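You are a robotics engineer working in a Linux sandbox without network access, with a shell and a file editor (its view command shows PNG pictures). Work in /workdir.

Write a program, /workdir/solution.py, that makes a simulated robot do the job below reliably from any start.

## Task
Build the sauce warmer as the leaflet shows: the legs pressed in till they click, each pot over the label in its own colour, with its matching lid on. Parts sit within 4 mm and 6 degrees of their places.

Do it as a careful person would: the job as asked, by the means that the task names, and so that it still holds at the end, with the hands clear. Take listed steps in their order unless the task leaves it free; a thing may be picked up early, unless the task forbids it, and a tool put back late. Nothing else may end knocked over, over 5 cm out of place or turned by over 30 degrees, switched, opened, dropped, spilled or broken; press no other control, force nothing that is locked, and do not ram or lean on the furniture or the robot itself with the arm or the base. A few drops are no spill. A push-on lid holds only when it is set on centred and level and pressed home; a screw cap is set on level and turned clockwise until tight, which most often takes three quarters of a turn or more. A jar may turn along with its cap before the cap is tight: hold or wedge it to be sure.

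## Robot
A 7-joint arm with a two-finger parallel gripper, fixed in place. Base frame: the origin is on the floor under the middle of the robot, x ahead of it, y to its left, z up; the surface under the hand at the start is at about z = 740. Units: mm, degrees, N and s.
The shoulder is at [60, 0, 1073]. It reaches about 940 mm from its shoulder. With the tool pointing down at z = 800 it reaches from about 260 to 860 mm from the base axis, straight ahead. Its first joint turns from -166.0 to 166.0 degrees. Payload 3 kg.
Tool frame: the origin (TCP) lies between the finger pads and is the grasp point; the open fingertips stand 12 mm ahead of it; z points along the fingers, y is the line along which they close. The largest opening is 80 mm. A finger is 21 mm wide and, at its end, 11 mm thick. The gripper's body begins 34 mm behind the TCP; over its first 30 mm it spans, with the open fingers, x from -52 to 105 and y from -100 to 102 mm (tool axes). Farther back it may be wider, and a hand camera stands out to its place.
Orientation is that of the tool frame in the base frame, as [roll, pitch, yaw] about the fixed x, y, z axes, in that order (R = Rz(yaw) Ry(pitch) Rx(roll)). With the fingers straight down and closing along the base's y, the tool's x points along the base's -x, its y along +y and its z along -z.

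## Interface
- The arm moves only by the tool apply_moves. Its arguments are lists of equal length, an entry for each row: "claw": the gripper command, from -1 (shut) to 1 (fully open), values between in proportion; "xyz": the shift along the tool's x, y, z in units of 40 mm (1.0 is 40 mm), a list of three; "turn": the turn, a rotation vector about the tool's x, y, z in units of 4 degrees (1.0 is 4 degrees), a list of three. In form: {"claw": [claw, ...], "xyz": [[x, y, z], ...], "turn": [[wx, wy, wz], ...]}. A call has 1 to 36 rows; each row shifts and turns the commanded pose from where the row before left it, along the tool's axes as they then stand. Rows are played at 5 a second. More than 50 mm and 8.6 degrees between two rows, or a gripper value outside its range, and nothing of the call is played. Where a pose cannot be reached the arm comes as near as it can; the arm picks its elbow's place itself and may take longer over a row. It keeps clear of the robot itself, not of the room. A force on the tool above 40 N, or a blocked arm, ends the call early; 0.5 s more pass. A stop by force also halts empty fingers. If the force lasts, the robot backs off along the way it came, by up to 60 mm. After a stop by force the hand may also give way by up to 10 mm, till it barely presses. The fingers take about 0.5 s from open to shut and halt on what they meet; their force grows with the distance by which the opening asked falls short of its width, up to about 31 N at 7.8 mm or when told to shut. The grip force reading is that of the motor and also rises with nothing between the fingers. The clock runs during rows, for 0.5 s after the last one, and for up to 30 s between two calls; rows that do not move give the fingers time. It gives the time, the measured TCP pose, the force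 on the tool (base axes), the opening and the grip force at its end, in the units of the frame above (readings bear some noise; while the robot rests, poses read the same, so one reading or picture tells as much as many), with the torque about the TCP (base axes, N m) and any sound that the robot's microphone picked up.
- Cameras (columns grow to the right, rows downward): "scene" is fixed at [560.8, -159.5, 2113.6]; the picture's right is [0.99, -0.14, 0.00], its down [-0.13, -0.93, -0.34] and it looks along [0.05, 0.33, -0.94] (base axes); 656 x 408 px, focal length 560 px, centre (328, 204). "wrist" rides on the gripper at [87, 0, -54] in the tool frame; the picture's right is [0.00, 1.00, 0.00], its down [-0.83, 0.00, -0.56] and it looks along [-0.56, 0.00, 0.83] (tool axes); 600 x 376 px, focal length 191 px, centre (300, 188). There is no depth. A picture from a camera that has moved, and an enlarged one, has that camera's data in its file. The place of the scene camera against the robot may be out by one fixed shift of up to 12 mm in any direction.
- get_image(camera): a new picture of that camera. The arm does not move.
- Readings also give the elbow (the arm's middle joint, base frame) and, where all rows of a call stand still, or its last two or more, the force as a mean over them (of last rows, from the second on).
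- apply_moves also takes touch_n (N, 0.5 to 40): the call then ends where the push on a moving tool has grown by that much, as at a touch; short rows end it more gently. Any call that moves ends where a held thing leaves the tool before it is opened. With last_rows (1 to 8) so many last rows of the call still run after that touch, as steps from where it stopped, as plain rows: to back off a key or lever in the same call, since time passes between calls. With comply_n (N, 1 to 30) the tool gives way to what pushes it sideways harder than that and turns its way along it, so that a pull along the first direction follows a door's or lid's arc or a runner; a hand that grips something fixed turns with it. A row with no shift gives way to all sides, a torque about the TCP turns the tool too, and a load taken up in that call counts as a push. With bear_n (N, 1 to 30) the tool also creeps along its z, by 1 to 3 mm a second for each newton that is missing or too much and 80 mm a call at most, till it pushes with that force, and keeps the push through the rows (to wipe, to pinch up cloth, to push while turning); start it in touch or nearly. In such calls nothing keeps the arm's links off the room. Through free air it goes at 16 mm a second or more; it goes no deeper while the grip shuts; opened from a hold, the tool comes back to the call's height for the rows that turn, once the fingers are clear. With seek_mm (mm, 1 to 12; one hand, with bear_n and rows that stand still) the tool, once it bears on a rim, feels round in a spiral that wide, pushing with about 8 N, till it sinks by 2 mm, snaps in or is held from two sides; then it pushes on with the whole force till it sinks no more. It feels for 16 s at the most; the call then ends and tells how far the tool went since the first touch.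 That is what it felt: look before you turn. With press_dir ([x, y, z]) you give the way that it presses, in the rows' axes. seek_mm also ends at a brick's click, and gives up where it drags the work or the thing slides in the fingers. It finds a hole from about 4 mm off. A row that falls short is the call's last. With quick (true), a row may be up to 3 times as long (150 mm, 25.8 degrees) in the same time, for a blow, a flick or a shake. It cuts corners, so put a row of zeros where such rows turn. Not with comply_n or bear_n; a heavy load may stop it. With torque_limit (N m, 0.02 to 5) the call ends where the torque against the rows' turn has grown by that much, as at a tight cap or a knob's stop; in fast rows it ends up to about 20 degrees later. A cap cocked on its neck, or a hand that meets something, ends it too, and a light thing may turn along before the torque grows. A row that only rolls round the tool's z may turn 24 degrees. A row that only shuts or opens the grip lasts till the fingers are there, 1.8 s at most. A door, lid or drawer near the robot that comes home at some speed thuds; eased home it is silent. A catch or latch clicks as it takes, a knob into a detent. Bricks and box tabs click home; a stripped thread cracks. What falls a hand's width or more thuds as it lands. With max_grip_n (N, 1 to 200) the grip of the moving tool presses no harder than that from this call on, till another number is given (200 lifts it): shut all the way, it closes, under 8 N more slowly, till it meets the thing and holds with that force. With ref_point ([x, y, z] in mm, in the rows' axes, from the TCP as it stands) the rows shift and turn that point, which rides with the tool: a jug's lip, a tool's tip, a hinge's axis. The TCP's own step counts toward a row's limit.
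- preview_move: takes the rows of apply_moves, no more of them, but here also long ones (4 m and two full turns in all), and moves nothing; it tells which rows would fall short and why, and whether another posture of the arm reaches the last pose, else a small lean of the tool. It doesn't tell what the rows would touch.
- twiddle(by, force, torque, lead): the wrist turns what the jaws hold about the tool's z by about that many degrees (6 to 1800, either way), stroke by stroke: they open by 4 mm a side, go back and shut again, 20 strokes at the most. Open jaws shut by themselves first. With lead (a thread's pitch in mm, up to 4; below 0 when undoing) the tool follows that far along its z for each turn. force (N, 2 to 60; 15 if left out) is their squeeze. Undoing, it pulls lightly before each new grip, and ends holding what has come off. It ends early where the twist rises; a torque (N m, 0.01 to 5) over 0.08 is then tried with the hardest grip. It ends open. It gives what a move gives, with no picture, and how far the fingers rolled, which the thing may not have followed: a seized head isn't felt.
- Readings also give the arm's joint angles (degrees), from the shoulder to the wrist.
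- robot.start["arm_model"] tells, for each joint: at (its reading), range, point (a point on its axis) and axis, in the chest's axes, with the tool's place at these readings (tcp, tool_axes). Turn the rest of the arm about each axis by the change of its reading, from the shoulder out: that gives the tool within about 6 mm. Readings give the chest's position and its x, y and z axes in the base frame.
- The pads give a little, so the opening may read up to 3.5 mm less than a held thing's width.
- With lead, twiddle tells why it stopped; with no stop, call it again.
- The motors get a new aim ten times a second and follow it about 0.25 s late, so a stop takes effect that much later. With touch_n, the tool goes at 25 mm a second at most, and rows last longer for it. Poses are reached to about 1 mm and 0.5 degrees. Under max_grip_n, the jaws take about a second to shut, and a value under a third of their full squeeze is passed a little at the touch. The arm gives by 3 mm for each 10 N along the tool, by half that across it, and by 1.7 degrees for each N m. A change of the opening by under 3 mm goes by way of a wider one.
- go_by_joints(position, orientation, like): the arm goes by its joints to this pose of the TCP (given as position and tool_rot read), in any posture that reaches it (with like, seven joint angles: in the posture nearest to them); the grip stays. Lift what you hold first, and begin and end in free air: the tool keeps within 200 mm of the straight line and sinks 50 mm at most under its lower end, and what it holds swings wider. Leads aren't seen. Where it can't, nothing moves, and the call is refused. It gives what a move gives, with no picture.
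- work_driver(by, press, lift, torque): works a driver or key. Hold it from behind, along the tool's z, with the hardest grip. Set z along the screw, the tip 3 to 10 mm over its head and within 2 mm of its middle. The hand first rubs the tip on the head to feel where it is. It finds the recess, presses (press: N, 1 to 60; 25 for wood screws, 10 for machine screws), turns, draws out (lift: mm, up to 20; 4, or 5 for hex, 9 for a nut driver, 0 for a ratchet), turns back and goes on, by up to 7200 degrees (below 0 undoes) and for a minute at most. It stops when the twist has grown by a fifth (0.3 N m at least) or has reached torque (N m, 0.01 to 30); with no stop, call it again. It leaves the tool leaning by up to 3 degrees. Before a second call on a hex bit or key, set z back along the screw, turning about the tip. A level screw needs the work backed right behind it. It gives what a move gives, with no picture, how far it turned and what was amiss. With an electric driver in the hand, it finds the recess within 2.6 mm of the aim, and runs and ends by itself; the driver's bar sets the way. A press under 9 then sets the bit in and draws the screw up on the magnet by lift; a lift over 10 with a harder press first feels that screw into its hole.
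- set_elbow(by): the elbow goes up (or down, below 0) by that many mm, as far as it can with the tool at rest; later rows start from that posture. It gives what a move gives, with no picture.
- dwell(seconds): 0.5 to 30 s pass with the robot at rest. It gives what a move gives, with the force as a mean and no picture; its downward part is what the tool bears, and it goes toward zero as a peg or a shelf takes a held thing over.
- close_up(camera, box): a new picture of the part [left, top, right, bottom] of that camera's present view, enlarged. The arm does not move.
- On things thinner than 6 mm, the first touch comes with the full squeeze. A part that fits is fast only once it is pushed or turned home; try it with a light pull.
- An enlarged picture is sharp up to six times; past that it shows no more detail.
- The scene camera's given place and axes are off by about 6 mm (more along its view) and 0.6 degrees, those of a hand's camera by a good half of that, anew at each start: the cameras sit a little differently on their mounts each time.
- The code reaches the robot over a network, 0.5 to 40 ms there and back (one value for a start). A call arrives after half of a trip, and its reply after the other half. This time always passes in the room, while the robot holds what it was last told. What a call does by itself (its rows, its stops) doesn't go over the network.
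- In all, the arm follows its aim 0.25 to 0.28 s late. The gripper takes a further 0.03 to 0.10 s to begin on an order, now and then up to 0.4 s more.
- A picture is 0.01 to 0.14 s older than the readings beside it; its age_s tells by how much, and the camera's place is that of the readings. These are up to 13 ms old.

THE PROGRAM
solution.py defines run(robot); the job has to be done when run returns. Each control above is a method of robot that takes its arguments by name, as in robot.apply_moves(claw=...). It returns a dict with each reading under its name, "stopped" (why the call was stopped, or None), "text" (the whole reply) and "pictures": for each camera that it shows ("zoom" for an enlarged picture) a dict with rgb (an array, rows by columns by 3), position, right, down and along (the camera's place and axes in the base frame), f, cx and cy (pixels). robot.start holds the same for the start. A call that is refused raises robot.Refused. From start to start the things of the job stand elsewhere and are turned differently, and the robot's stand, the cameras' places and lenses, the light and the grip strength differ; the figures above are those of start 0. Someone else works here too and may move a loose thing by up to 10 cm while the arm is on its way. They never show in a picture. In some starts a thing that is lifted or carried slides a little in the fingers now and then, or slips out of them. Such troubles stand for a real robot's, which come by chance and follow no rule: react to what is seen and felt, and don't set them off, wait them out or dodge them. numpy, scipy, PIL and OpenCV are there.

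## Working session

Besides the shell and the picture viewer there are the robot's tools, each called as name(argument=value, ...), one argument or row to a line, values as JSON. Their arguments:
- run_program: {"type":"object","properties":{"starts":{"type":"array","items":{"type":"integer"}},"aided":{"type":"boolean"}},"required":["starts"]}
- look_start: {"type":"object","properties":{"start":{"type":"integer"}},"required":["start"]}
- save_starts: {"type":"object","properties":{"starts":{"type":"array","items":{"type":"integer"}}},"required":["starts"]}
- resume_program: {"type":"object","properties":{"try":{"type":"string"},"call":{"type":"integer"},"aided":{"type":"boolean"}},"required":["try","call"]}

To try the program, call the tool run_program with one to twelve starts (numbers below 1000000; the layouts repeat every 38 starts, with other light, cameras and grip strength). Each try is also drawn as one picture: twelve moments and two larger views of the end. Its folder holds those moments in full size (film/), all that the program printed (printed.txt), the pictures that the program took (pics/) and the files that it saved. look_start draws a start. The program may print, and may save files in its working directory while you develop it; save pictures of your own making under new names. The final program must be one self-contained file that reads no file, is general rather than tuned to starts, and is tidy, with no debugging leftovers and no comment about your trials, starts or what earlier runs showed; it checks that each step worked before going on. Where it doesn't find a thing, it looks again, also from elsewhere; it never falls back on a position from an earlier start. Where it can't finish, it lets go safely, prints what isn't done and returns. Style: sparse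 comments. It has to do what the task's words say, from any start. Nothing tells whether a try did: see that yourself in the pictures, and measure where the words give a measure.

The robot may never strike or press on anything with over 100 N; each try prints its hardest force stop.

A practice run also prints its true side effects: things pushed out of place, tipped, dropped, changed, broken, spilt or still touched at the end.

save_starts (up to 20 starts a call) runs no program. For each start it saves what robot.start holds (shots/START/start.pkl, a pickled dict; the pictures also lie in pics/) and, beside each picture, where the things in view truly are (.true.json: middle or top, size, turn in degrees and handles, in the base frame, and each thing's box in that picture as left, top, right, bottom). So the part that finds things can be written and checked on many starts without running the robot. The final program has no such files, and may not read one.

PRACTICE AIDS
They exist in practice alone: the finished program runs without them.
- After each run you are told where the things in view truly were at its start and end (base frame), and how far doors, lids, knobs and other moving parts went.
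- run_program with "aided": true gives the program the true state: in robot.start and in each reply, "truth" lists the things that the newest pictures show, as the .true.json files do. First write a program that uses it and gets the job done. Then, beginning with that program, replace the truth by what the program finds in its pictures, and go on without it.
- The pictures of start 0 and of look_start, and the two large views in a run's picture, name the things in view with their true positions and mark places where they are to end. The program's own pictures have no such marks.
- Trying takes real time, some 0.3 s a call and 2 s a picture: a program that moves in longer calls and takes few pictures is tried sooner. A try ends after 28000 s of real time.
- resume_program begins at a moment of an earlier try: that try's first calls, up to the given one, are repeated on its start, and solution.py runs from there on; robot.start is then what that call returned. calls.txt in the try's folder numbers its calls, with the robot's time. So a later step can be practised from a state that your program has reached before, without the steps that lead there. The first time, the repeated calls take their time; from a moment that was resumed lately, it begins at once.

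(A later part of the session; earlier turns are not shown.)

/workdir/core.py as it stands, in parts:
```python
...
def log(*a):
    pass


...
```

```bash
cd /workdir; grep -v -E "confirm|candidate|seek|tray|rack|plate " runs/027_start37/log.txt | cut -c1-200 | head -230
```

```text
[12 17s] base 0.75 leaflet 0.92
[24 38s] calibrated 0.97 [ 2.74 -0.06 -2.09 -0.2   0.26 -0.02] [403.8  409.93 762.  ] -45.83
[24 38s] ('red', 'black', 'pink')
[24 38s] legs [0.8  0.77 0.77 0.7  0.79 0.77 0.78 0.76]
[24 38s] grip tealight 1.12 tilt -0.00 [594.42  -4.67] 52
[26 48s] pin tealight 0.80 [392.94 584.57 740.  ] [-0.14 -0.21] 0.00
[29 51s] pin tealight 0.73 [393.01 584.92 740.  ] [0.07 0.35] 0.00
[30 53s] at grip [ 1.07 -0.6   0.5 ] gap 36.80
[34 56s] hold tealight 0.95 [ 0.03  0.45 -0.22] [-0.   -2.07  0.  ]
[35 56s] warmer 0.96 [-0.24 -0.64] -0.06
[37 59s] above 0 [ 0.14 -0.13  8.3 ]
[38 61s] set tealight True [ 0.14  0.47 -0.1 ] 
[40 64s]    TRUTH tealight [353.0, 475.0, 764.0] yaw 167.00 tilt 0 was [394.0, 584.0, 748.0] tcp [352.  474.  845.7]
[41 64s] pin tealight 0.73 [351.43 475.71 756.  ] [-1.12  0.96] 64.17
[41 64s] grip tealight 1.43 tilt -0.00 [673.73  61.63] 52
[43 69s] pin tealight 0.70 [797.89 152.29 740.  ] [-0.06  0.39] 0.00
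[47 74s] pin tealight 0.42 [797.3 152.7 740. ] [-0.59  0.41] 0.00
[48 75s] at grip [-0.78  0.77 -0.2 ] gap 36.20
[52 82s] hold tealight 0.94 [ 0.7  -0.08  0.22] [ 0.   -1.92  0.  ]
[53 82s] warmer 0.90 [-0.42  0.04] 0.02
[55 84s] above 0 [0.18 0.45 9.6 ]
[56 86s] set tealight True [ 0.38  0.65 -0.1 ] 
[58 89s]    TRUTH tealight [412.0, 416.0, 764.0] yaw 4.00 tilt 0 was [353.0, 475.0, 764.0] tcp [408.9 418.1 847. ]
[59 89s] pin tealight 0.73 [410.12 416.65 756.  ] [0.3  0.86] -10.83
[59 89s] grip tealight 1.64 tilt -0.00 [599.98  75.35] 52
[61 92s] pin tealight 0.90 [646.18 343.53 744.  ] [-0.09  0.32] 0.00
[64 96s] pin tealight 0.65 [645.86 342.92 744.  ] [-0.32 -0.61] 0.00
[65 98s] at grip [ 0.87 -1.18  0.3 ] gap 36.10
[69 103s] hold tealight 0.92 [ 0.26 -0.28 -0.18] [ 0.   -1.07 -0.  ]
[70 103s] warmer 0.99 [-0.56  0.31] 0.05
[72 105s] above 0 [-0.17  0.1   9.9 ]
[73 107s] set tealight True [0.53 0.9  0.1 ] 
[75 110s]    TRUTH tealight [468.0, 357.0, 764.0] yaw 39.00 tilt 0 was [412.0, 416.0, 764.0] tcp [466.9 358.6 846.5]
[76 110s] pin tealight 0.63 [467.19 357.86 756.  ] [0.09 1.03] -30.83
[76 110s] grip leg 0.04 tilt -0.00 [462.84   2.  ] 28
[78 114s] pin leg 0.85 [172.06 536.84 748.  ] [ 1.18 -0.96] 46.35
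[81 118s] pin leg 0.87 [172.15 536.65 748.  ] [ 0.1 -0.2] 46.35
[82 119s] at grip [ 0.4  -0.25  0.6 ] gap 11.40
[86 129s]    TRUTH warmer leg [182.0, 422.0, 746.0] yaw -56.00 tilt 90 was [173.0, 536.0, 800.0] tcp [214.7 443.9 823.4]
[88 132s] LAID leg [234.77 457.41 740.  ]
[88 132s] SETBACK dropped on purpose
[103 154s] warmer 0.75 [0.52 0.42] -0.11
[103 154s] legs [0.23 0.78 0.84 0.74 0.32 0.75 0.85 0.82]
[103 154s] suspect leg 0.88 [183.82 424.01] 742.00
[109 167s] hunt leg 0.63 [180.48 422.48 744.36] 90.47 -147.06
[109 167s] grip leg 0.01 tilt -0.00 [343.96  44.53] 24
[114 180s] hinge [ 0.67  0.12 -1.74] gap 11.70
[115 185s] swung [228.7 453.8 820.2] gap 11.70
[118 187s] hold leg 0.69 [25.74  0.15  5.12] [ -0.   -18.54  -0.02]
[121 190s] hold leg 1.00 [ 2.05  0.52 -6.45] [-0.  -2.1 -0. ]
[122 190s] warmer 0.88 [ 0.38 -0.34] -0.04
[124 192s] above 0 [-0.43  0.17 17.26]
[125 194s] set leg True [-0.43 -0.13 11.76] 
[127 195s] above 1 [ 0.47 -0.23 16.86]
[128 198s]    HEARD snap
[128 198s] set leg True [ 1.97  0.87 -2.14] snap
[130 201s]    TRUTH warmer leg [299.0, 481.0, 800.0] yaw -88.00 tilt 0 was [214.0, 580.0, 800.0] tcp [299.8 481.8 902.8]
[131 201s] pin leg 0.98 [298.4  480.81 748.  ] [-0.42 -0.31] 24.17
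[131 201s] grip leg 0.03 tilt -0.00 [514.69  -1.1 ] 28
[133 204s] pin leg 0.85 [213.48 580.18 748.  ] [ 1.22 -1.35] 46.43
[137 208s] pin leg 0.91 [213.16 580.11 748.  ] [-0.32 -0.07] 46.43
[138 209s] at grip [0.24 0.11 0.4 ] gap 11.00
[140 213s]    TRUTH slate base [407.0, 408.0, 751.0] yaw -47.00 tilt 0 was [404.0, 410.0, 751.0] tcp [343.8 529.6 863. ]
[140 213s]    TRUTH tealight [470.0, 355.0, 764.0] yaw 39.00 tilt 0 was [468.0, 357.0, 764.0] tcp [343.8 529.6 863. ]
[140 213s]    TRUTH tealight [356.0, 474.0, 764.0] yaw 166.00 tilt 0 was [353.0, 475.0, 764.0] tcp [343.8 529.6 863. ]
[140 213s]    TRUTH tealight [414.0, 414.0, 764.0] yaw 3.00 tilt 0 was [412.0, 416.0, 764.0] tcp [343.8 529.6 863. ]
[140 213s]    TRUTH warmer leg [303.0, 480.0, 800.0] yaw -89.00 tilt 0 was [299.0, 481.0, 800.0] tcp [343.8 529.6 863. ]
[140 213s]    TRUTH warmer leg [356.0, 588.0, 811.0] yaw 133.00 tilt 28 was [297.0, 667.0, 800.0] tcp [343.8 529.6 863. ]
[140 213s]    TRUTH warmer leg [400.0, 629.0, 811.0] yaw 133.00 tilt 28 was [356.0, 588.0, 811.0] tcp [343.8 529.6 863. ]
[141 213s] SETBACK the leg isn't held any more
[142 214s]    TRUTH warmer leg [356.0, 588.0, 810.0] yaw 133.00 tilt 27 was [356.0, 588.0, 811.0] tcp [344.  530.  863.4]
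[142 214s]    TRUTH warmer leg [400.0, 629.0, 810.0] yaw 133.00 tilt 27 was [400.0, 629.0, 811.0] tcp [344.  530.  863.4]
[143 216s]    TRUTH warmer leg [292.0, 569.0, 800.0] yaw 133.00 tilt 7 was [255.0, 623.0, 800.0] tcp [344.3 529.9 863.4]
[143 216s]    TRUTH warmer leg [334.0, 608.0, 800.0] yaw 133.00 tilt 7 was [356.0, 588.0, 810.0] tcp [344.3 529.9 863.4]
[143 216s]    TRUTH warmer leg [378.0, 649.0, 800.0] yaw 133.00 tilt 7 was [400.0, 629.0, 810.0] tcp [344.3 529.9 863.4]
[153 232s]    TRUTH warmer leaflet [648.0, 640.0, 873.0] yaw -40.00 tilt 0 was [643.0, 637.0, 873.0] tcp [ 485.2  492.8 1091.2]
[156 235s] warmer 0.69 [ 3.04 -1.78] -1.03
[156 235s] legs [0.12 0.15 0.11 0.15 0.12 0.13 0.11 0.16]
[156 235s] suspect leg 0.70 [459.5  675.67] 742.00
[162 250s] hunt leg 0.28 [449.34 674.33 749.37] 85.99 137.54
[162 250s] suspect leg 0.69 [285.4  683.13] 762.00
[168 262s] hunt leg 0.27 [295.69 681.18 754.52] 83.52 37.99
[168 262s] suspect leg 0.66 [190.13 596.49] 762.00
[174 276s] hunt leg 0.36 [180.44 594.92 759.4 ] 90.32 -136.98
[174 276s] suspect leg 0.70 [459.5  675.67] 742.00
[180 290s] hunt leg 0.28 [449.29 674.09 749.53] 86.71 137.10
[180 290s] suspect leg 0.69 [285.4  683.13] 762.00
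[186 302s] hunt leg 0.26 [292.94 681.18 747.83] 90.54 41.50
[186 302s] suspect leg 0.66 [190.13 596.49] 762.00
[192 315s] hunt leg 0.39 [189.6  603.74 760.12] 85.53 43.90
[192 315s] suspect leg 0.70 [459.5  675.67] 742.00
[198 330s] hunt leg 0.29 [449.93 674.11 749.08] 86.48 137.48
[198 330s] suspect leg 0.69 [285.4  683.13] 762.00
[204 343s] hunt leg 0.24 [297.41 681.46 754.31] 81.94 38.06
[204 343s] suspect leg 0.66 [190.13 596.49] 762.00
[210 357s] hunt leg 0.37 [189.55 603.67 760.24] 85.58 43.87
[216 372s] hunt leg 0.29 [344.77 519.23 766.75] 82.99 -47.13
[224 391s] warmer 0.64 [-0.04 -0.02] 0.03
[224 391s] legs [0.23 0.5  0.41 0.33 0.39 0.81 0.85 0.65]
[224 391s] grip leg 0.02 tilt -0.00 [524.76  -0.07] 28
[226 398s] pin leg 0.79 [293.99 564.94 748.  ] [ 1.18 -0.22] 42.61
[230 403s] pin leg 0.89 [294.63 565.67 747.96] [0.64 0.73] 42.61
[231 404s] at grip [ 1.54 -0.02  0.54] gap 11.30
[235 408s] hold leg 0.50 [-1.66  0.36 -1.39] [-0.    1.03  0.  ]
[236 408s] warmer 0.94 [-0.77 -0.68] 0.05
[237 409s] above 0 [ 0.01 -0.17 16.77]
[238 412s]    HEARD snap
[238 412s] set leg True [ 0.51  0.83 -0.63] snap
[240 416s]    TRUTH warmer leg [352.0, 527.0, 800.0] yaw 124.00 tilt 0 was [356.0, 588.0, 810.0] tcp [351.1 525.4 896.8]
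[241 416s] pin leg 0.92 [350.85 526.37 748.  ] [-1.21 -0.75] 58.19
[241 416s] grip leg 0.02 tilt -0.00 [579.5   -2.24] 28
[243 417s] pin leg 0.58 [338.16 606.13 748.  ] [1.24 0.3 ] 42.83
[247 422s] pin leg 0.49 [338.84 606.45 748.08] [0.68 0.32] 42.95
[248 423s] at grip [-2.22 -1.14  1.4 ] gap 11.30
[252 429s] hold leg 0.93 [-3.05  0.38  3.41] [0.  2.5 0. ]
[253 429s] warmer 0.91 [-0.02  0.77] 0.31
[256 433s] above 0 [ 1.18  0.65 17.3 ]
[257 434s] set leg True [ 0.98  0.45 16.8 ] 
[259 436s] above 1 [-0.52  0.25 17.1 ]
[260 438s] set leg True [-1.12 -0.65  4.5 ] 
[263 440s] hold leg 0.93 [ 0.53  0.1  -0.44] [-0.   -0.42  0.  ]
[264 440s] warmer 0.90 [ 0.29 -0.31] 0.09
[266 442s] above 2 [ 0.54 -0.07 16.65]
[267 444s] set leg True [ 0.24  0.03 15.95] 
[269 445s] above 3 [ 1.34 -0.17 16.85]
[270 446s] set leg True [ 1.24 -0.17 16.85] 
[272 448s] above 4 [ 1.04  1.23 16.85]
[273 449s] set leg True [ 1.04  1.23 16.85] 
[276 452s] above 5 [-0.46  1.33 16.55]
[277 453s] set leg True [-0.66  0.93 15.75] 
[281 456s] above 6 [-1.06  0.33 16.95]
[282 458s] set leg True [-1.36 -0.57  3.65] 
[285 461s] above 7 [-0.36 -1.37 17.25]
[286 462s] set leg True [-0.56 -1.37 15.55] 
[289 465s] above 8 [ 0.84 -1.07 16.55]
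[290 466s] set leg True [ 0.94 -1.07 16.15] 
[294 470s] above 9 [ 3.14 -0.27 17.05]
[295 471s] set leg True [ 3.34 -0.17 16.15] 
[298 473s] above 10 [ 2.14  2.03 17.05]
[299 474s] set leg True [ 2.14  2.13 16.15] 
[301 476s] above 11 [ 1.24  2.13 17.65]
[302 477s] set leg True [ 0.44  2.03 16.25] 
[304 479s] above 12 [-0.46  2.13 16.05]
[305 480s] set leg True [-0.36  2.13 16.05] 
[309 484s] above 13 [-1.66  1.83 17.65]
[310 485s] set leg True [-1.76  1.73 16.25] 
[313 487s] above 14 [-2.16 -0.07 17.25]
[314 489s]    HEARD snap
[314 489s] set leg True [-2.36 -1.27  2.25] snap
[316 493s]    TRUTH warmer leg [475.0, 301.0, 800.0] yaw 100.00 tilt 0 was [303.0, 480.0, 800.0] tcp [471.4 300.1 894.5]
[317 493s] pin leg 0.90 [475.   301.39 748.  ] [1.63 1.12] 33.59
[317 493s] grip leg 0.03 tilt -0.00 [635.09   0.91] 28
[319 496s] pin leg 0.78 [381.65 646.21 748.  ] [ 0.62 -0.3 ] 42.71
[324 502s] pin leg 0.79 [381.85 646.28 748.01] [0.21 0.07] 42.71
[325 503s] at grip [ 0.32 -0.64  0.3 ] gap 11.40
[329 512s]    TRUTH warmer leg [437.0, 568.0, 746.0] yaw -118.00 tilt 90 was [400.0, 629.0, 810.0] tcp [479.4 546.9 826.2]
[331 515s] LAID leg [491.64 541.15 740.  ]
[331 515s] SETBACK dropped on purpose
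[346 536s] warmer 0.67 [1.11 0.71] 0.22
[346 536s] legs [0.09 0.15 0.13 0.13 0.15 0.15 0.14 0.18]
[346 536s] suspect leg 0.82 [439.22 565.4 ] 742.00
[352 550s] hunt leg 0.57 [435.05 568.33 746.23] 89.45 152.29
[352 550s] grip leg 16.69 tilt 30.00 [618.5   74.01] 24
[357 565s] hinge [-0.91  0.11  0.65] gap 11.50
[358 569s] swung [486.3 541.1 816.2] gap 11.50
[361 572s] hold leg 0.47 [4.25 0.1  4.72] [-0.   -2.89  0.  ]
[364 575s] hold leg 0.55 [-1.18  0.03  4.19] [-0.    1.02  0.  ]
[365 575s] warmer 0.90 [-0.36 -0.31] 0.11
[366 577s] above 0 [ 0.15  0.12 16.89]
[367 580s] set leg False [ 0.75  0.12 -9.41] 
[369 582s] above 1 [-0.05 -0.08 16.39]
[370 585s] set leg False [-0.25  0.32 -9.01] 
[373 588s] hold leg 0.60 [13.45  0.02  3.03] [ -0.01 -10.6    0.  ]
[374 588s] warmer 0.82 [-0.59 -0.1 ] 0.10
[375 589s] above 2 [-0.31 -0.17 16.95]
[376 592s] set leg False [-0.11  0.23 -8.45] 
[378 594s] above 3 [ 1.49  0.33 16.75]
[379 597s] set leg False [ 2.29 -0.47 -7.95] 
[382 600s] above 4 [ 0.99  0.73 17.05]
[383 603s] set leg False [ 0.79  1.13 -9.05] 
[386 607s] above 5 [-1.01  0.83 17.15]
[387 609s] set leg False [ 0.49 -0.47 -8.65] 
[389 612s] above 6 [-1.31 -0.27 17.65]
[390 615s] set leg False [-1.11 -0.27 -9.35] 
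[392 617s] above 7 [-0.51 -1.47 16.85]
[393 620s] set leg False [-0.11 -0.57 -8.95] 
[396 623s] above 8 [ 1.19 -0.87 16.75]
[397 626s] set leg False [ 1.39 -1.37 -8.55] 
[401 630s] above 9 [ 1.99  0.23 16.25]
[402 633s] set leg False [ 2.19 -0.37 -8.05] 
[405 636s] above 10 [ 1.89  1.53 16.85]
[406 639s] set leg False [ 1.99  1.23 -8.55] 
[408 642s] above 11 [ 0.79  2.33 17.95]
[409 644s] set leg False [ 2.09  2.33 -8.25] 
[412 648s] above 12 [-0.21  2.43 17.15]
[413 651s] set leg False [-0.61  2.53 -8.95] 
[417 655s] above 13 [-2.01  1.73 17.35]
[418 658s] set leg False [-2.21  1.73 -8.45] 
[420 660s] above 14 [-2.51  0.13 17.35]
[421 663s] set leg False [-1.51 -0.07 -8.65] 
[425 667s] above 15 [-2.41 -1.07 16.35]
[426 670s] set leg False [-1.41 -1.07 -9.15] 
[430 674s] above 16 [-0.41 -1.87 17.35]
[431 677s] set leg False [ 0.49 -2.77 -8.95] 
[433 680s] above 17 [ 1.29 -2.57 16.95]
[434 682s] set leg False [ 2.99 -2.97 -8.35] 
[438 687s] above 18 [ 1.39 -1.57 17.35]
[439 690s] set leg False [ 1.79 -2.07 -9.55] 
[440 691s] SETBACK the leg doesn't go in
[443 697s]    TRUTH warmer leg [304.0, 458.0, 768.0] yaw -105.00 tilt 90 was [303.0, 480.0, 800.0] tcp [195.9 516.7 863.7]
[443 697s]    STOP stopped in row 15: the held thing left the tool; the commanded pose is now the measured one
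[458 720s] warmer 0.67 [0.57 0.18] -0.05
[458 720s] legs [0.14 0.12 0.08 0.19 0.15 0.15 0.08 0.19]
[458 720s] suspect leg 0.72 [327.98 630.47] 762.00
[464 733s] hunt leg 0.23 [338.78 633.99 769.6 ] 82.37 -133.83
[464 733s] suspect leg 0.69 [474.05 683.86] 762.00
[470 746s] hunt leg 0.30 [475.97 688.83 776.26] 93.46 -50.78
[470 746s] suspect leg 0.69 [269.5  576.56] 762.00
[476 759s] hunt leg 0.24 [279.25 581.06 762.96] 90.23 -135.61
[482 772s] hunt leg 0.23 [523.27 335.48 756.1 ] 85.58 136.69
[490 791s] warmer 0.57 [0.3  0.34] 0.02
[490 791s] legs [0.08 0.16 0.14 0.14 0.13 0.21 0.19 0.16]
[490 791s] suspect leg 0.72 [327.98 630.47] 762.00
[496 805s] hunt leg 0.27 [340.53 637.97 763.09] 90.66 -135.35
[496 805s] suspect leg 0.69 [474.05 683.86] 762.00
[502 818s] hunt leg 0.29 [479.68 685.8  774.52] 81.25 133.16
[502 818s] suspect leg 0.69 [269.5  576.56] 762.00
[508 831s] hunt leg 0.27 [276.   577.6  763.09] 90.37 41.25
[514 845s] hunt leg 0.22 [524.57 336.7  756.3 ] 86.44 139.08
[514 845s] grip leg 0.02 tilt -0.00 [630.5   -1.85] 28
```

```bash
cd /workdir; cat calls.py; python3 calls.py 027_start37 131 143; cat t_path.py
```

```text
import sys,pickle,numpy as np
np.set_printoptions(suppress=True,precision=1,linewidth=200)
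d,a,b=sys.argv[1],int(sys.argv[2]),int(sys.argv[3])
for n,name,kw,r in pickle.load(open(f'runs/{d}/calls.pkl','rb')):
    if a<=n<=b:
        print(n,name,len(kw.get('claw',[])),{k:v for k,v in kw.items() if k not in('claw','xyz','turn')},r.get('t'),r.get('position'),r.get('tool_rot'),'F',r.get('ft_force'),r.get('wrist_torque'),'gap',r.get('finger_gap'),r.get('stopped') or '',r.get('heard') or '')
        if len(sys.argv)>4:
            for t in r.get('truth') or []:
                if sys.argv[4] in t['name']: print('      ',t['name'],t['centre'],t.get('yaw'),t.get('tilt'))
131 close_up 0 {'camera': 'wrist', 'box': [244, 185, 344, 247]} None None None F None None gap None  
132 apply_moves 9 {} 203.5 [210.5, 582.9, 896.5] [-179.7, -0.2, -103.7] F [0.0, 0.3, 0.1] [-0.01, 0.0, -0.01] gap 28.1  
133 close_up 0 {'camera': 'wrist', 'box': [222, 146, 358, 231]} None None None F None None gap None  
134 apply_moves 3 {} 204.7 [212.3, 581.2, 872.0] [-179.7, -0.2, -103.8] F [-0.5, 0.2, -0.3] [0.0, 0.04, 0.0] gap 28.1  
135 apply_moves 2 {} 205.6 [213.1, 579.9, 870.5] [179.7, 0.2, -103.8] F [0.2, 0.7, 0.0] [-0.01, 0.03, 0.0] gap 28.1  
136 apply_moves 9 {'touch_n': 5} 208.0 [212.9, 580.0, 825.4] [179.7, 0.1, -103.8] F [-0.3, -0.4, 0.3] [0.0, -0.02, -0.01] gap 28.1  
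137 close_up 0 {'camera': 'wrist', 'box': [170, 191, 406, 338]} None None None F None None gap None  
138 apply_moves 3 {'max_grip_n': 200} 209.3 [213.0, 579.9, 825.6] [179.8, 0.2, -103.8] F [-0.4, -0.2, 0.2] [0.02, 0.01, 0.0] gap 11.0  
139 apply_moves 4 {} 210.7 [212.2, 579.6, 860.1] [179.7, 0.2, -103.8] F [0.1, 0.4, -0.9] [-0.04, 0.03, 0.0] gap 5.9  
140 apply_moves 7 {} 212.6 [343.8, 529.6, 863.0] [179.6, 0.1, -115.4] F [-9.5, 2.7, 5.1] [0.1, 0.27, 0.06] gap 6.3  
141 apply_moves 1 {} 213.4 [344.0, 529.5, 863.1] [179.6, 0.1, -115.4] F [-9.0, 2.4, 5.3] [0.08, 0.22, 0.07] gap 6.3  
142 apply_moves 1 {} 214.1 [344.0, 530.0, 863.4] [179.6, 0.1, -115.4] F [-7.1, 2.5, 3.0] [0.07, 0.26, 0.05] gap 6.3  
143 apply_moves 3 {'max_grip_n': 200} 216.2 [344.3, 529.9, 863.4] [179.6, 0.1, -115.4] F [0.7, 0.3, 0.2] [0.01, 0.02, 0.03] gap 28.2  
from t_arm import *
import sys
d,n0=sys.argv[1],int(sys.argv[2])
C=pickle.load(open(f'runs/{d}/calls.pkl','rb'))
prev=None
for n,name,kw,r in C:
    if 'position' not in r: continue
    T=pose(*r['position']); T[:3,:3]=Rotation.from_euler('xyz',r['tool_rot'],degrees=True).as_matrix()
    if n0-3<=n<=n0: print(n,name,r['t'],r['position'],r['finger_gap'],r['grip_force'],r['ft_force'],r.get('heard'),r['stopped'])
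    if n==n0:
        A=prev.copy()
        for i,(x,t) in enumerate(zip(kw['xyz'],kw['turn'])):
            A=A@twist(np.r_[np.array(x)*40,np.array(t)*4]); print('  row',i+1,A[:3,3])
    prev=T
```

View /workdir/runs/027_start37/film.png

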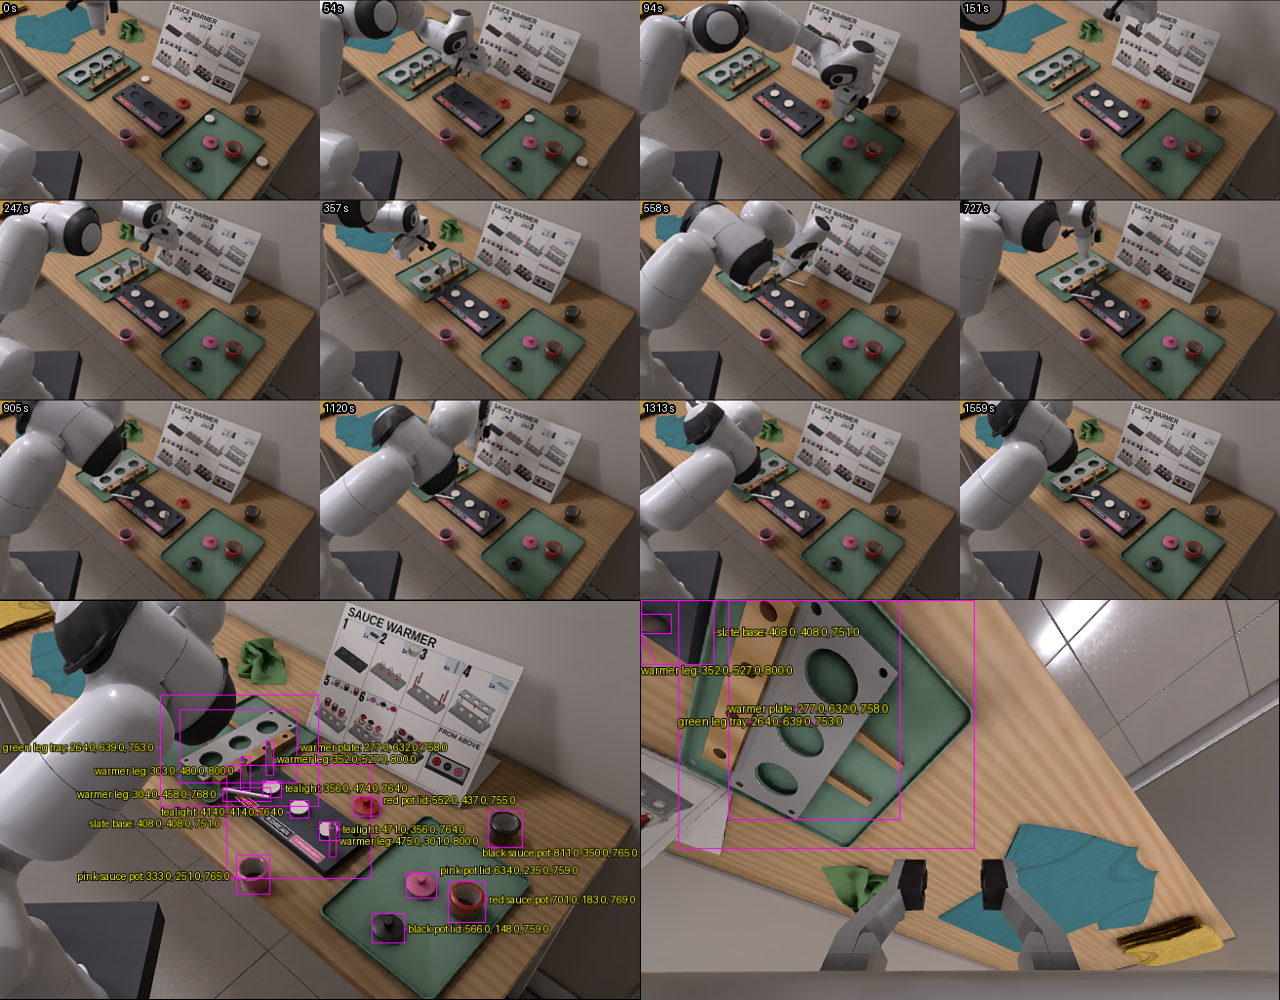

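```bash
cd /workdir; cat > sl.sh <<'E'
#!/bin/bash
# short log: sl.sh RUN [from] [to]
grep -v -E "confirm|candidate|seek|\] tray|\] rack|\] plate |above |at grip|HEARD" runs/$1/log.txt | awk -v a=${2:-0} -v b=${3:-99999} '{n=substr($1,2)+0; if ($1 !~ /^\[/ || (n>=a && n<=b)) print}' | sed -E 's/ was \[[^]]*\]//; s/ +/ /g' | cut -c1-150
E
chmod +x sl.sh; ./sl.sh 027_start40 75 620 | grep -v -E "suspect" | head -120
```

```text
[75 109s] warmer 0.87 [0.41 0.01] -0.03
[79 114s] set tealight True [0.11 1.41 0.2 ] 
[81 117s] TRUTH tealight [578.0, 293.0, 764.0] yaw -125.00 tilt 0 tcp [579.9 292.9 849.2]
[82 117s] pin tealight 0.43 [577.77 291.82 756. ] [-0.37 0.61] 37.58
[82 117s] grip leg 0.02 tilt -0.00 [400.39 2.37] 28
[84 121s] pin leg 0.89 [257.31 443.85 748. ] [ 1.46 -1.37] 38.89
[88 125s] pin leg 0.88 [257.32 443.84 748. ] [ 0.02 -0.01] 38.89
[93 131s] hold leg 0.83 [ 4.86 -0.03 -8.24] [-0. -3.32 -0. ]
[94 131s] warmer 0.98 [-0.01 -0.54] -0.03
[96 134s] set leg True [0.07 0.21 5.29] 
[99 138s] set leg True [0.27 0.01 5.39] 
[102 140s] hold leg 0.81 [ 0.07 -0.28 -0.53] [-0. -0.09 0. ]
[103 140s] warmer 0.99 [ 0.06 -0.59] -0.04
[107 145s] set leg True [ 0.32 -0.01 4.66] 
[110 149s] set leg True [ 1.62 -0.61 4.96] 
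[114 154s] set leg True [ 0.72 -0.61 4.76] 
[118 159s] set leg True [-1.48 1.69 4.86] 
[121 163s] set leg True [-1.18 0.09 4.86] 
[126 169s] set leg True [-1.08 -0.51 4.66] 
[130 174s] set leg True [ 0.32 -1.81 4.76] 
[135 180s] set leg True [ 2.12 -0.91 4.76] 
[139 185s] set leg True [2.92 0.79 4.56] 
[143 190s] set leg True [0.32 1.59 4.46] 
[146 194s] set leg True [-0.38 1.19 4.76] 
[151 200s] set leg True [-2.08 1.69 4.46] 
[155 205s] set leg True [-4.18 -0.01 4.56] 
[160 210s] set leg True [-2.48 -1.71 4.46] 
[164 216s] set leg True [-0.58 -2.81 4.56] 
[169 221s] set leg True [ 2.02 -3.51 4.56] 
[173 226s] set leg True [ 1.32 -1.21 4.26] 
[174 228s] SETBACK the leg doesn't go in
[179 236s] TRUTH warmer leg [313.0, 331.0, 746.0] yaw 68.00 tilt 90 tcp [292. 339.6 832.1]
[181 239s] LAID leg [271.47 348.6 740. ]
[184 250s] TRUTH warmer leg [309.0, 320.0, 746.0] yaw -22.00 tilt 90 tcp [293.2 339.5 949.5]
[196 266s] warmer 0.73 [-0.73 0.97] 0.15
[196 266s] legs [0.08 0.8 0.8 0.78 0.24 0.84 0.8 0.77]
[202 278s] hunt leg 0.54 [309.27 319.73 745.08] 89.33 -21.80
[202 278s] grip leg 0.00 tilt -0.00 [ 348.23 -111.03] 24
[207 287s] STOP stopped in row 9: the force on the tool passed its limit at 40 N (the readings are from after the stop); the commanded pose is now the
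[209 290s] hinge [-0.58 -0.31 -0.39] gap 11.70
[210 295s] swung [255.2 341. 817.6] gap 11.80
[213 298s] hold leg 0.19 [-0.96 -0.02 -7.08] [ 0. 0.92 -0. ]
[213 298s] SETBACK the leg sits badly in the fingers
[297 424s] TRUTH warmer leg [230.0, 462.0, 766.0] yaw 83.00 tilt 71 tcp [256.2 446. 949.7]
[297 424s] TRUTH warmer leg [308.0, 479.0, 800.0] yaw 129.00 tilt 7 tcp [256.2 446. 949.7]
[309 441s] warmer 0.69 [ 0.02 -0.16] -0.00
[309 441s] legs [0.2 0.22 0.84 0.81 0.37 0.82 0.87 0.84]
[315 454s] hunt leg 0.78 [230.2 461.44 765.83] 72.22 -13.66
[315 454s] grip leg 4.49 tilt 30.00 [413.66 -82.63] 24
[320 466s] hinge [ 0.1 -0.52 0.94] gap 11.80
[321 471s] TRUTH warmer plate [255.0, 587.0, 758.0] yaw 34.00 tilt 0 tcp [178.6 475.7 825.8]
[321 471s] swung [178.6 475.7 825.8] gap 11.80
[324 473s] hold leg 0.81 [-1.05 0.07 -1.35] [-0. 1.33 -0. ]
[327 477s] hold leg 0.81 [-0.81 0.19 2.65] [0. 0.13 0. ]
[328 477s] warmer 0.90 [ 0.5 -0.81] -0.15
[332 483s] set leg True [-0.4 0.36 1.4 ] snap
[334 486s] TRUTH warmer leg [425.0, 434.0, 800.0] yaw 70.00 tilt 0 tcp [425.6 434.2 901.8]
[335 486s] pin leg 0.82 [424.37 434.43 748. ] [-0.76 0.81] 137.54
[335 486s] grip leg 0.02 tilt -0.00 [454.58 -0.43] 28
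[337 489s] pin leg 0.86 [303.38 482.31 748. ] [ 0.65 -0.98] 38.91
[341 494s] pin leg 0.80 [304.12 483.3 747.99] [0.74 0.99] 38.91
[346 504s] TRUTH warmer leg [475.0, 512.0, 746.0] yaw 89.00 tilt 90 tcp [518.2 518.7 824.2]
[348 507s] LAID leg [539.38 517.65 740. ]
[348 507s] SETBACK dropped on purpose
[363 529s] warmer 0.65 [-0.21 0.54] -0.08
[363 529s] legs [0.08 0.13 0.81 0.8 0.29 0.2 0.83 0.86]
[369 542s] hunt leg 0.35 [152.83 565.45 760.31] 90.42 -145.79
[375 558s] hunt leg 0.63 [473.86 511.37 746.14] 89.67 178.62
[375 558s] grip leg 0.03 tilt -0.00 [509.28 2.42] 28
[377 562s] pin leg 0.82 [350.79 518.79 748. ] [ 1.53 -1.97] 38.53
[381 567s] pin leg 0.88 [350.54 518.61 748. ] [-0.24 -0.18] 38.53
[386 572s] hold leg 0.69 [-13.4 -0.19 -1.08] [-0. 9.39 0. ]
[387 572s] warmer 0.89 [ 0.12 -0.35] 0.11
[390 576s] set leg True [-0.34 -0.24 12.55] 
[394 580s] set leg True [ 0.56 1.16 12.55] 
[397 582s] hold leg 0.77 [-16.06 0.35 -0.05] [ 0. 11.21 0. ]
[398 582s] warmer 0.93 [-0.19 -0.45] -0.03
[401 587s] set leg False [-0.13 -0.35 -9.41] 
[406 594s] set leg False [ 2.67 0.75 -8.71] 
[411 601s] set leg False [ 0.87 0.05 -8.51] 
[416 608s] set leg False [ 0.27 1.25 -9.21] 
[421 615s] set leg False [-1.33 -0.35 -7.31] 
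[425 621s] set leg False [-0.53 0.15 -9.11] 
[428 626s] set leg False [ 1.37 -0.15 -9.21] 
[433 633s] set leg False [ 2.67 0.85 -8.51] 
[436 638s] set leg False [ 2.87 2.65 -8.71] 
[440 644s] set leg False [-0.93 1.85 -8.21] 
[443 649s] set leg False [-1.93 2.95 -9.61] 
[448 656s] set leg False [-1.63 2.85 -9.31] 
[452 662s] set leg False [-2.13 0.35 -7.31] 
[455 668s] set leg False [-1.73 -0.95 -7.51] 
[459 674s] set leg False [-0.33 -1.05 -9.21] 
[464 681s] set leg False [ 0.77 -1.75 -9.31] 
[467 686s] set leg False [ 2.27 -1.05 -8.71] 
[468 687s] SETBACK the leg doesn't go in
[474 696s] TRUTH warmer leg [336.0, 503.0, 772.0] yaw 134.00 tilt 90 tcp [352.6 519.3 839.2]
[489 717s] warmer 0.66 [-0.07 1.12] -0.09
[489 717s] legs [0.07 0.07 0.1 0.1 0.35 0.15 0.17 0.19]
[495 728s] hunt leg 0.85 [335.08 502.04 771.9 ] 89.91 -136.17
[501 742s] hunt leg 0.67 [474.01 514.13 746.37] 89.43 178.79
[507 754s] hunt leg 0.29 [139.88 571.95 761.3 ] 94.98 32.85
[515 772s] warmer 0.64 [-0.69 -0.51] 0.31
[515 772s] legs [0.28 0.15 0.05 0.07 0.27 0.16 0.19 0.15]
[521 786s] hunt leg 0.84 [335.22 501.93 771.85] 89.92 -136.21
[527 799s] hunt leg 0.37 [163.53 572.96 760.19] 85.55 35.11
[533 813s] hunt leg 0.63 [474.05 514.13 746.23] 89.56 178.75
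[539 825s] hunt leg 0.30 [157.13 583.26 760.78] 92.93 33.16
[539 825s] grip leg 3.01 tilt -0.00 [457.62 18.66] 24
[545 839s] hinge [ 0.44 -0.59 0.71] gap 11.80
[546 844s] TRUTH warmer plate [266.0, 595.0, 758.0] yaw 36.00 tilt 0 tcp [377.2 540.8 820.3]
[546 844s] TRUTH green leg tray [293.0, 566.0, 753.0] yaw -50.00 tilt 0 tcp [377.2 540.8 820.3]
[546 844s] swung [377.2 540.8 820.3] gap 11.90
[548 846s] TRUTH warmer leg [414.0, 571.0, 800.0] yaw 130.00 tilt 7 tcp [376.5 540.9 856.1]
[549 846s] hold leg 0.25 [1.33 0.11 4.77] [-0. -0.86 0. ]
[549 846s] SETBACK the leg sits badly in the fingers
```

```bash
cd /workdir; ./sl.sh 027_start43 75 520 | head -110
```

```text
[75 105s] pin tealight 0.48 [309.7 487.23 756. ] [0.6 0. ] 139.82
[75 105s] grip leg 0.02 tilt -0.00 [649.15 -1.09] 28
[77 108s] pin leg 0.81 [ 90.48 735.71 748. ] [0.16 0.41] 43.73
[82 114s] pin leg 0.86 [ 90.53 736.13 748. ] [0.05 0.42] 43.73
[87 125s] TRUTH warmer leg [17.0, 550.0, 746.0] yaw -61.00 tilt 90 tcp [ 50.6 569.7 825.3]
[89 128s] LAID leg [ 70.91 580.85 740. ]
[89 128s] SETBACK dropped on purpose
[104 149s] warmer 0.87 [ 0.53 -0.4 ] -0.01
[104 149s] legs [0.88 0.85 0.15 0.76 0.88 0.84 0.23 0.73]
[104 149s] suspect leg 0.87 [ 19.35 550.15] 742.00
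[110 162s] hunt leg 0.66 [ 17.47 549.96 745.82] 89.32 -150.58
[110 162s] grip leg 0.02 tilt -0.00 [607.54 2.51] 28
[112 167s] pin leg 0.77 [ 46.7 694.56 748. ] [0.23 0.47] 43.61
[115 170s] pin leg 0.87 [ 46.99 695.3 748. ] [0.29 0.73] 43.61
[121 181s] TRUTH warmer leg [158.0, 554.0, 768.0] yaw 124.00 tilt 90 tcp [136.7 541.2 883.6]
[122 183s] LAID leg [115. 527.69 740. ]
[122 183s] SETBACK dropped on purpose
[137 203s] warmer 0.82 [ 0.19 -0.32] -0.01
[137 203s] legs [0.87 0.2 0.17 0.8 0.86 0.33 0.24 0.88]
[137 203s] suspect leg 0.87 [ 19.46 550.18] 742.00
[143 215s] hunt leg 0.72 [ 17.49 550.06 745.82] 89.36 -150.53
[143 215s] suspect leg 0.68 [165.35 554.78] 762.00
[149 229s] hunt leg 0.78 [159.18 553.95 768.17] 89.23 34.65
[149 229s] grip leg 0.02 tilt -0.00 [568.8 1.43] 28
[151 233s] pin leg 0.91 [ 3.41 652.6 748. ] [ 0.79 -0.28] 43.59
[154 236s] pin leg 0.89 [ 2.95 653.78 748. ] [-0.46 1.18] 43.59
[159 242s] hold leg 0.69 [-10.29 0.27 -0.54] [-0. 7.43 0. ]
[160 242s] warmer 0.93 [0.4 0.39] 0.06
[162 245s] set leg True [ 0.54 -0.01 12.9 ] 
[165 248s] set leg True [ 0.04 -0.21 12.7 ] 
[168 250s] hold leg 0.68 [ 9.33 -0.9 1.5 ] [-0. -6.66 0. ]
[169 250s] warmer 0.94 [0.39 0.09] 0.06
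[172 254s] set leg True [ 0.07 0.96 -0.15] snap
[174 258s] TRUTH warmer leg [139.0, 610.0, 800.0] yaw 120.00 tilt 0 tcp [139.3 609.6 896.2]
[175 258s] pin leg 0.81 [139.37 609.54 748. ] [-0.38 -0.04] 79.88
[175 258s] grip leg 0.15 tilt -0.00 [ 463.02 -111.47] 24
[179 268s] hinge [ 0.47 0.22 -0.67] gap 11.50
[180 273s] swung [ 68.7 578.5 818.4] gap 11.60
[183 275s] hold leg 0.48 [-20.67 0.57 0.56] [ 0. 14.67 -0. ]
[186 279s] hold leg 0.95 [-9.21 -0.21 0.43] [ 0. 6.5 -0. ]
[187 279s] warmer 0.86 [-0.95 -0.56] -0.06
[189 282s] set leg True [0.7 0.64 3.23] 
[192 286s] set leg True [0.4 0.34 3.53] 
[195 289s] hold leg 0.84 [-2.63 -0.02 2.23] [-0. 1.7 0. ]
[196 289s] warmer 0.87 [ 0.26 -0.13] 0.06
[200 294s] set leg True [-0.14 0.03 5.01] 
[204 298s] set leg True [ 1.76 0.23 17.51] 
[208 302s] set leg True [ 0.96 1.23 16.81] 
[211 306s] set leg True [0.16 1.03 5.01] 
[214 308s] set leg True [-1.74 0.33 17.41] 
[219 313s] set leg True [-0.44 -0.77 18.11] 
[223 317s] set leg True [ 0.96 -1.57 17.91] 
[228 322s] set leg True [4.76 1.13 3.81] snap
[229 323s] TRUTH warmer leg [137.0, 608.0, 800.0] yaw 121.00 tilt 0 tcp [190. 657. 844.4]
[233 327s] set leg True [ 2.76 1.93 17.51] 
[237 331s] set leg True [ 1.26 2.63 17.81] 
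[240 334s] set leg True [-1.14 2.63 17.91] 
[244 337s] set leg True [-2.24 0.63 17.61] 
[248 341s] set leg True [-2.34 -0.07 17.71] 
[252 344s] set leg True [-1.94 -1.57 17.71] 
[255 347s] set leg True [-0.04 -2.67 17.81] 
[258 350s] set leg True [ 0.56 -1.97 17.81] 
[262 354s] set leg True [ 1.86 -1.57 17.81] 
[263 354s] SETBACK the leg doesn't go in
[334 422s] TRUTH warmer leg [-2.0, 648.0, 818.0] yaw -106.00 tilt 0 tcp [ 2.6 651.2 950.5]
[346 441s] warmer 0.80 [-0.45 -0.5 ] 0.54
[346 441s] legs [0.3 0.21 0.16 0.79 0.42 0.34 0.22 0.87]
[346 441s] suspect leg 0.63 [159.16 547.65] 762.00
[352 453s] hunt leg 0.81 [158.19 552.6 768.09] 89.59 35.26
[352 453s] suspect leg 0.53 [176.01 548.71] 762.00
[358 466s] hunt leg 0.46 [159.8 549.48 766.78] 88.08 40.14
[358 466s] suspect leg 0.51 [166.69 594.33] 742.00
[364 480s] hunt leg 0.23 [164.47 593.18 820.17] 3.08 148.46
[364 480s] suspect leg 0.53 [173.63 546.79] 762.00
[372 499s] warmer 0.80 [-0.19 0.06] 0.02
[372 499s] legs [0.44 0.16 0.09 0.72 0.56 0.43 0.23 0.82]
[372 499s] suspect leg 0.63 [159.16 547.65] 762.00
[378 514s] hunt leg 0.81 [158.13 552.49 768.29] 89.53 35.26
[378 514s] grip leg 0.03 tilt -0.00 [569.37 1.64] 28
[380 518s] pin leg 0.64 [ -0.63 646.61 748. ] [-3.17 -6.84] 43.39
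[380 518s] grip leg 0.03 tilt -0.00 [562.87 1.97] 28
[382 520s] pin leg 0.65 [ -0.45 644.72 748. ] [ 0.19 -1.89] 43.39
[399 544s] warmer 0.80 [-0.17 -0.02] 0.00
[399 544s] legs [0.33 0.2 0.13 0.77 0.46 0.37 0.22 0.77]
[399 544s] suspect leg 0.63 [158.77 547.74] 762.00
[405 557s] hunt leg 0.78 [158.04 552.43 767.95] 89.48 35.29
[405 557s] suspect leg 0.55 [175.21 548.07] 762.00
[411 570s] hunt leg 0.45 [159.84 549.28 767.46] 88.76 40.32
[411 570s] suspect leg 0.53 [169.37 590.35] 742.00
[417 583s] hunt leg 0.28 [157. 588.45 781.89] 100.29 -54.16
[417 583s] suspect leg 0.55 [173.92 547.26] 762.00
[425 602s] warmer 0.80 [-0.26 0.2 ] 0.06
[425 602s] legs [0.46 0.19 0.1 0.67 0.58 0.46 0.3 0.74]
[425 602s] suspect leg 0.63 [158.77 547.74] 762.00
[431 616s] hunt leg 0.78 [158.1 552.44 768.19] 89.65 35.31
[431 616s] grip leg 0.14 tilt -0.00 [569.33 -18.35] 28
[433 621s] pin leg 0.66 [ -0.16 646.07 748. ] [-2.78 -7.33] 43.37
[433 621s] grip leg 0.14 tilt -0.00 [562.29 -18.05] 28
[435 622s] pin leg 0.50 [ -0.27 646.86 748. ] [-0.12 0.78] 43.33
[441 630s] TRUTH warmer leg [3.0, 712.0, 750.0] yaw -42.00 tilt 90 tcp [ 2.5 642.7 950.5]
[453 647s] warmer 0.78 [-0.06 0.16] -0.04
[453 647s] legs [0.45 0.22 0.16 0.81 0.37 0.31 0.22 0.73]
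[453 647s] suspect leg 0.66 [ 1.7 711.97] 742.00
[459 660s] hunt leg 0.78 [ 4.08 711.82 750.62] 90.07 48.25
[459 660s] suspect leg 0.65 [162.94 550.53] 762.00
[465 674s] hunt leg 0.79 [158.33 552.87 767.77] 89.51 35.32
[465 674s] grip leg 0.40 tilt -0.00 [693.6 1.26] 28
[467 679s] pin leg 0.79 [134.27 776.97 748. ] [ 0.94 -0.02] 43.35
[471 683s] pin leg 0.94 [134.18 777.09 748. ] [-0.09 0.12] 43.35
[476 688s] hold leg 0.78 [ 0.48 -0.34 0.32] [-0. -0.19 0. ]
```

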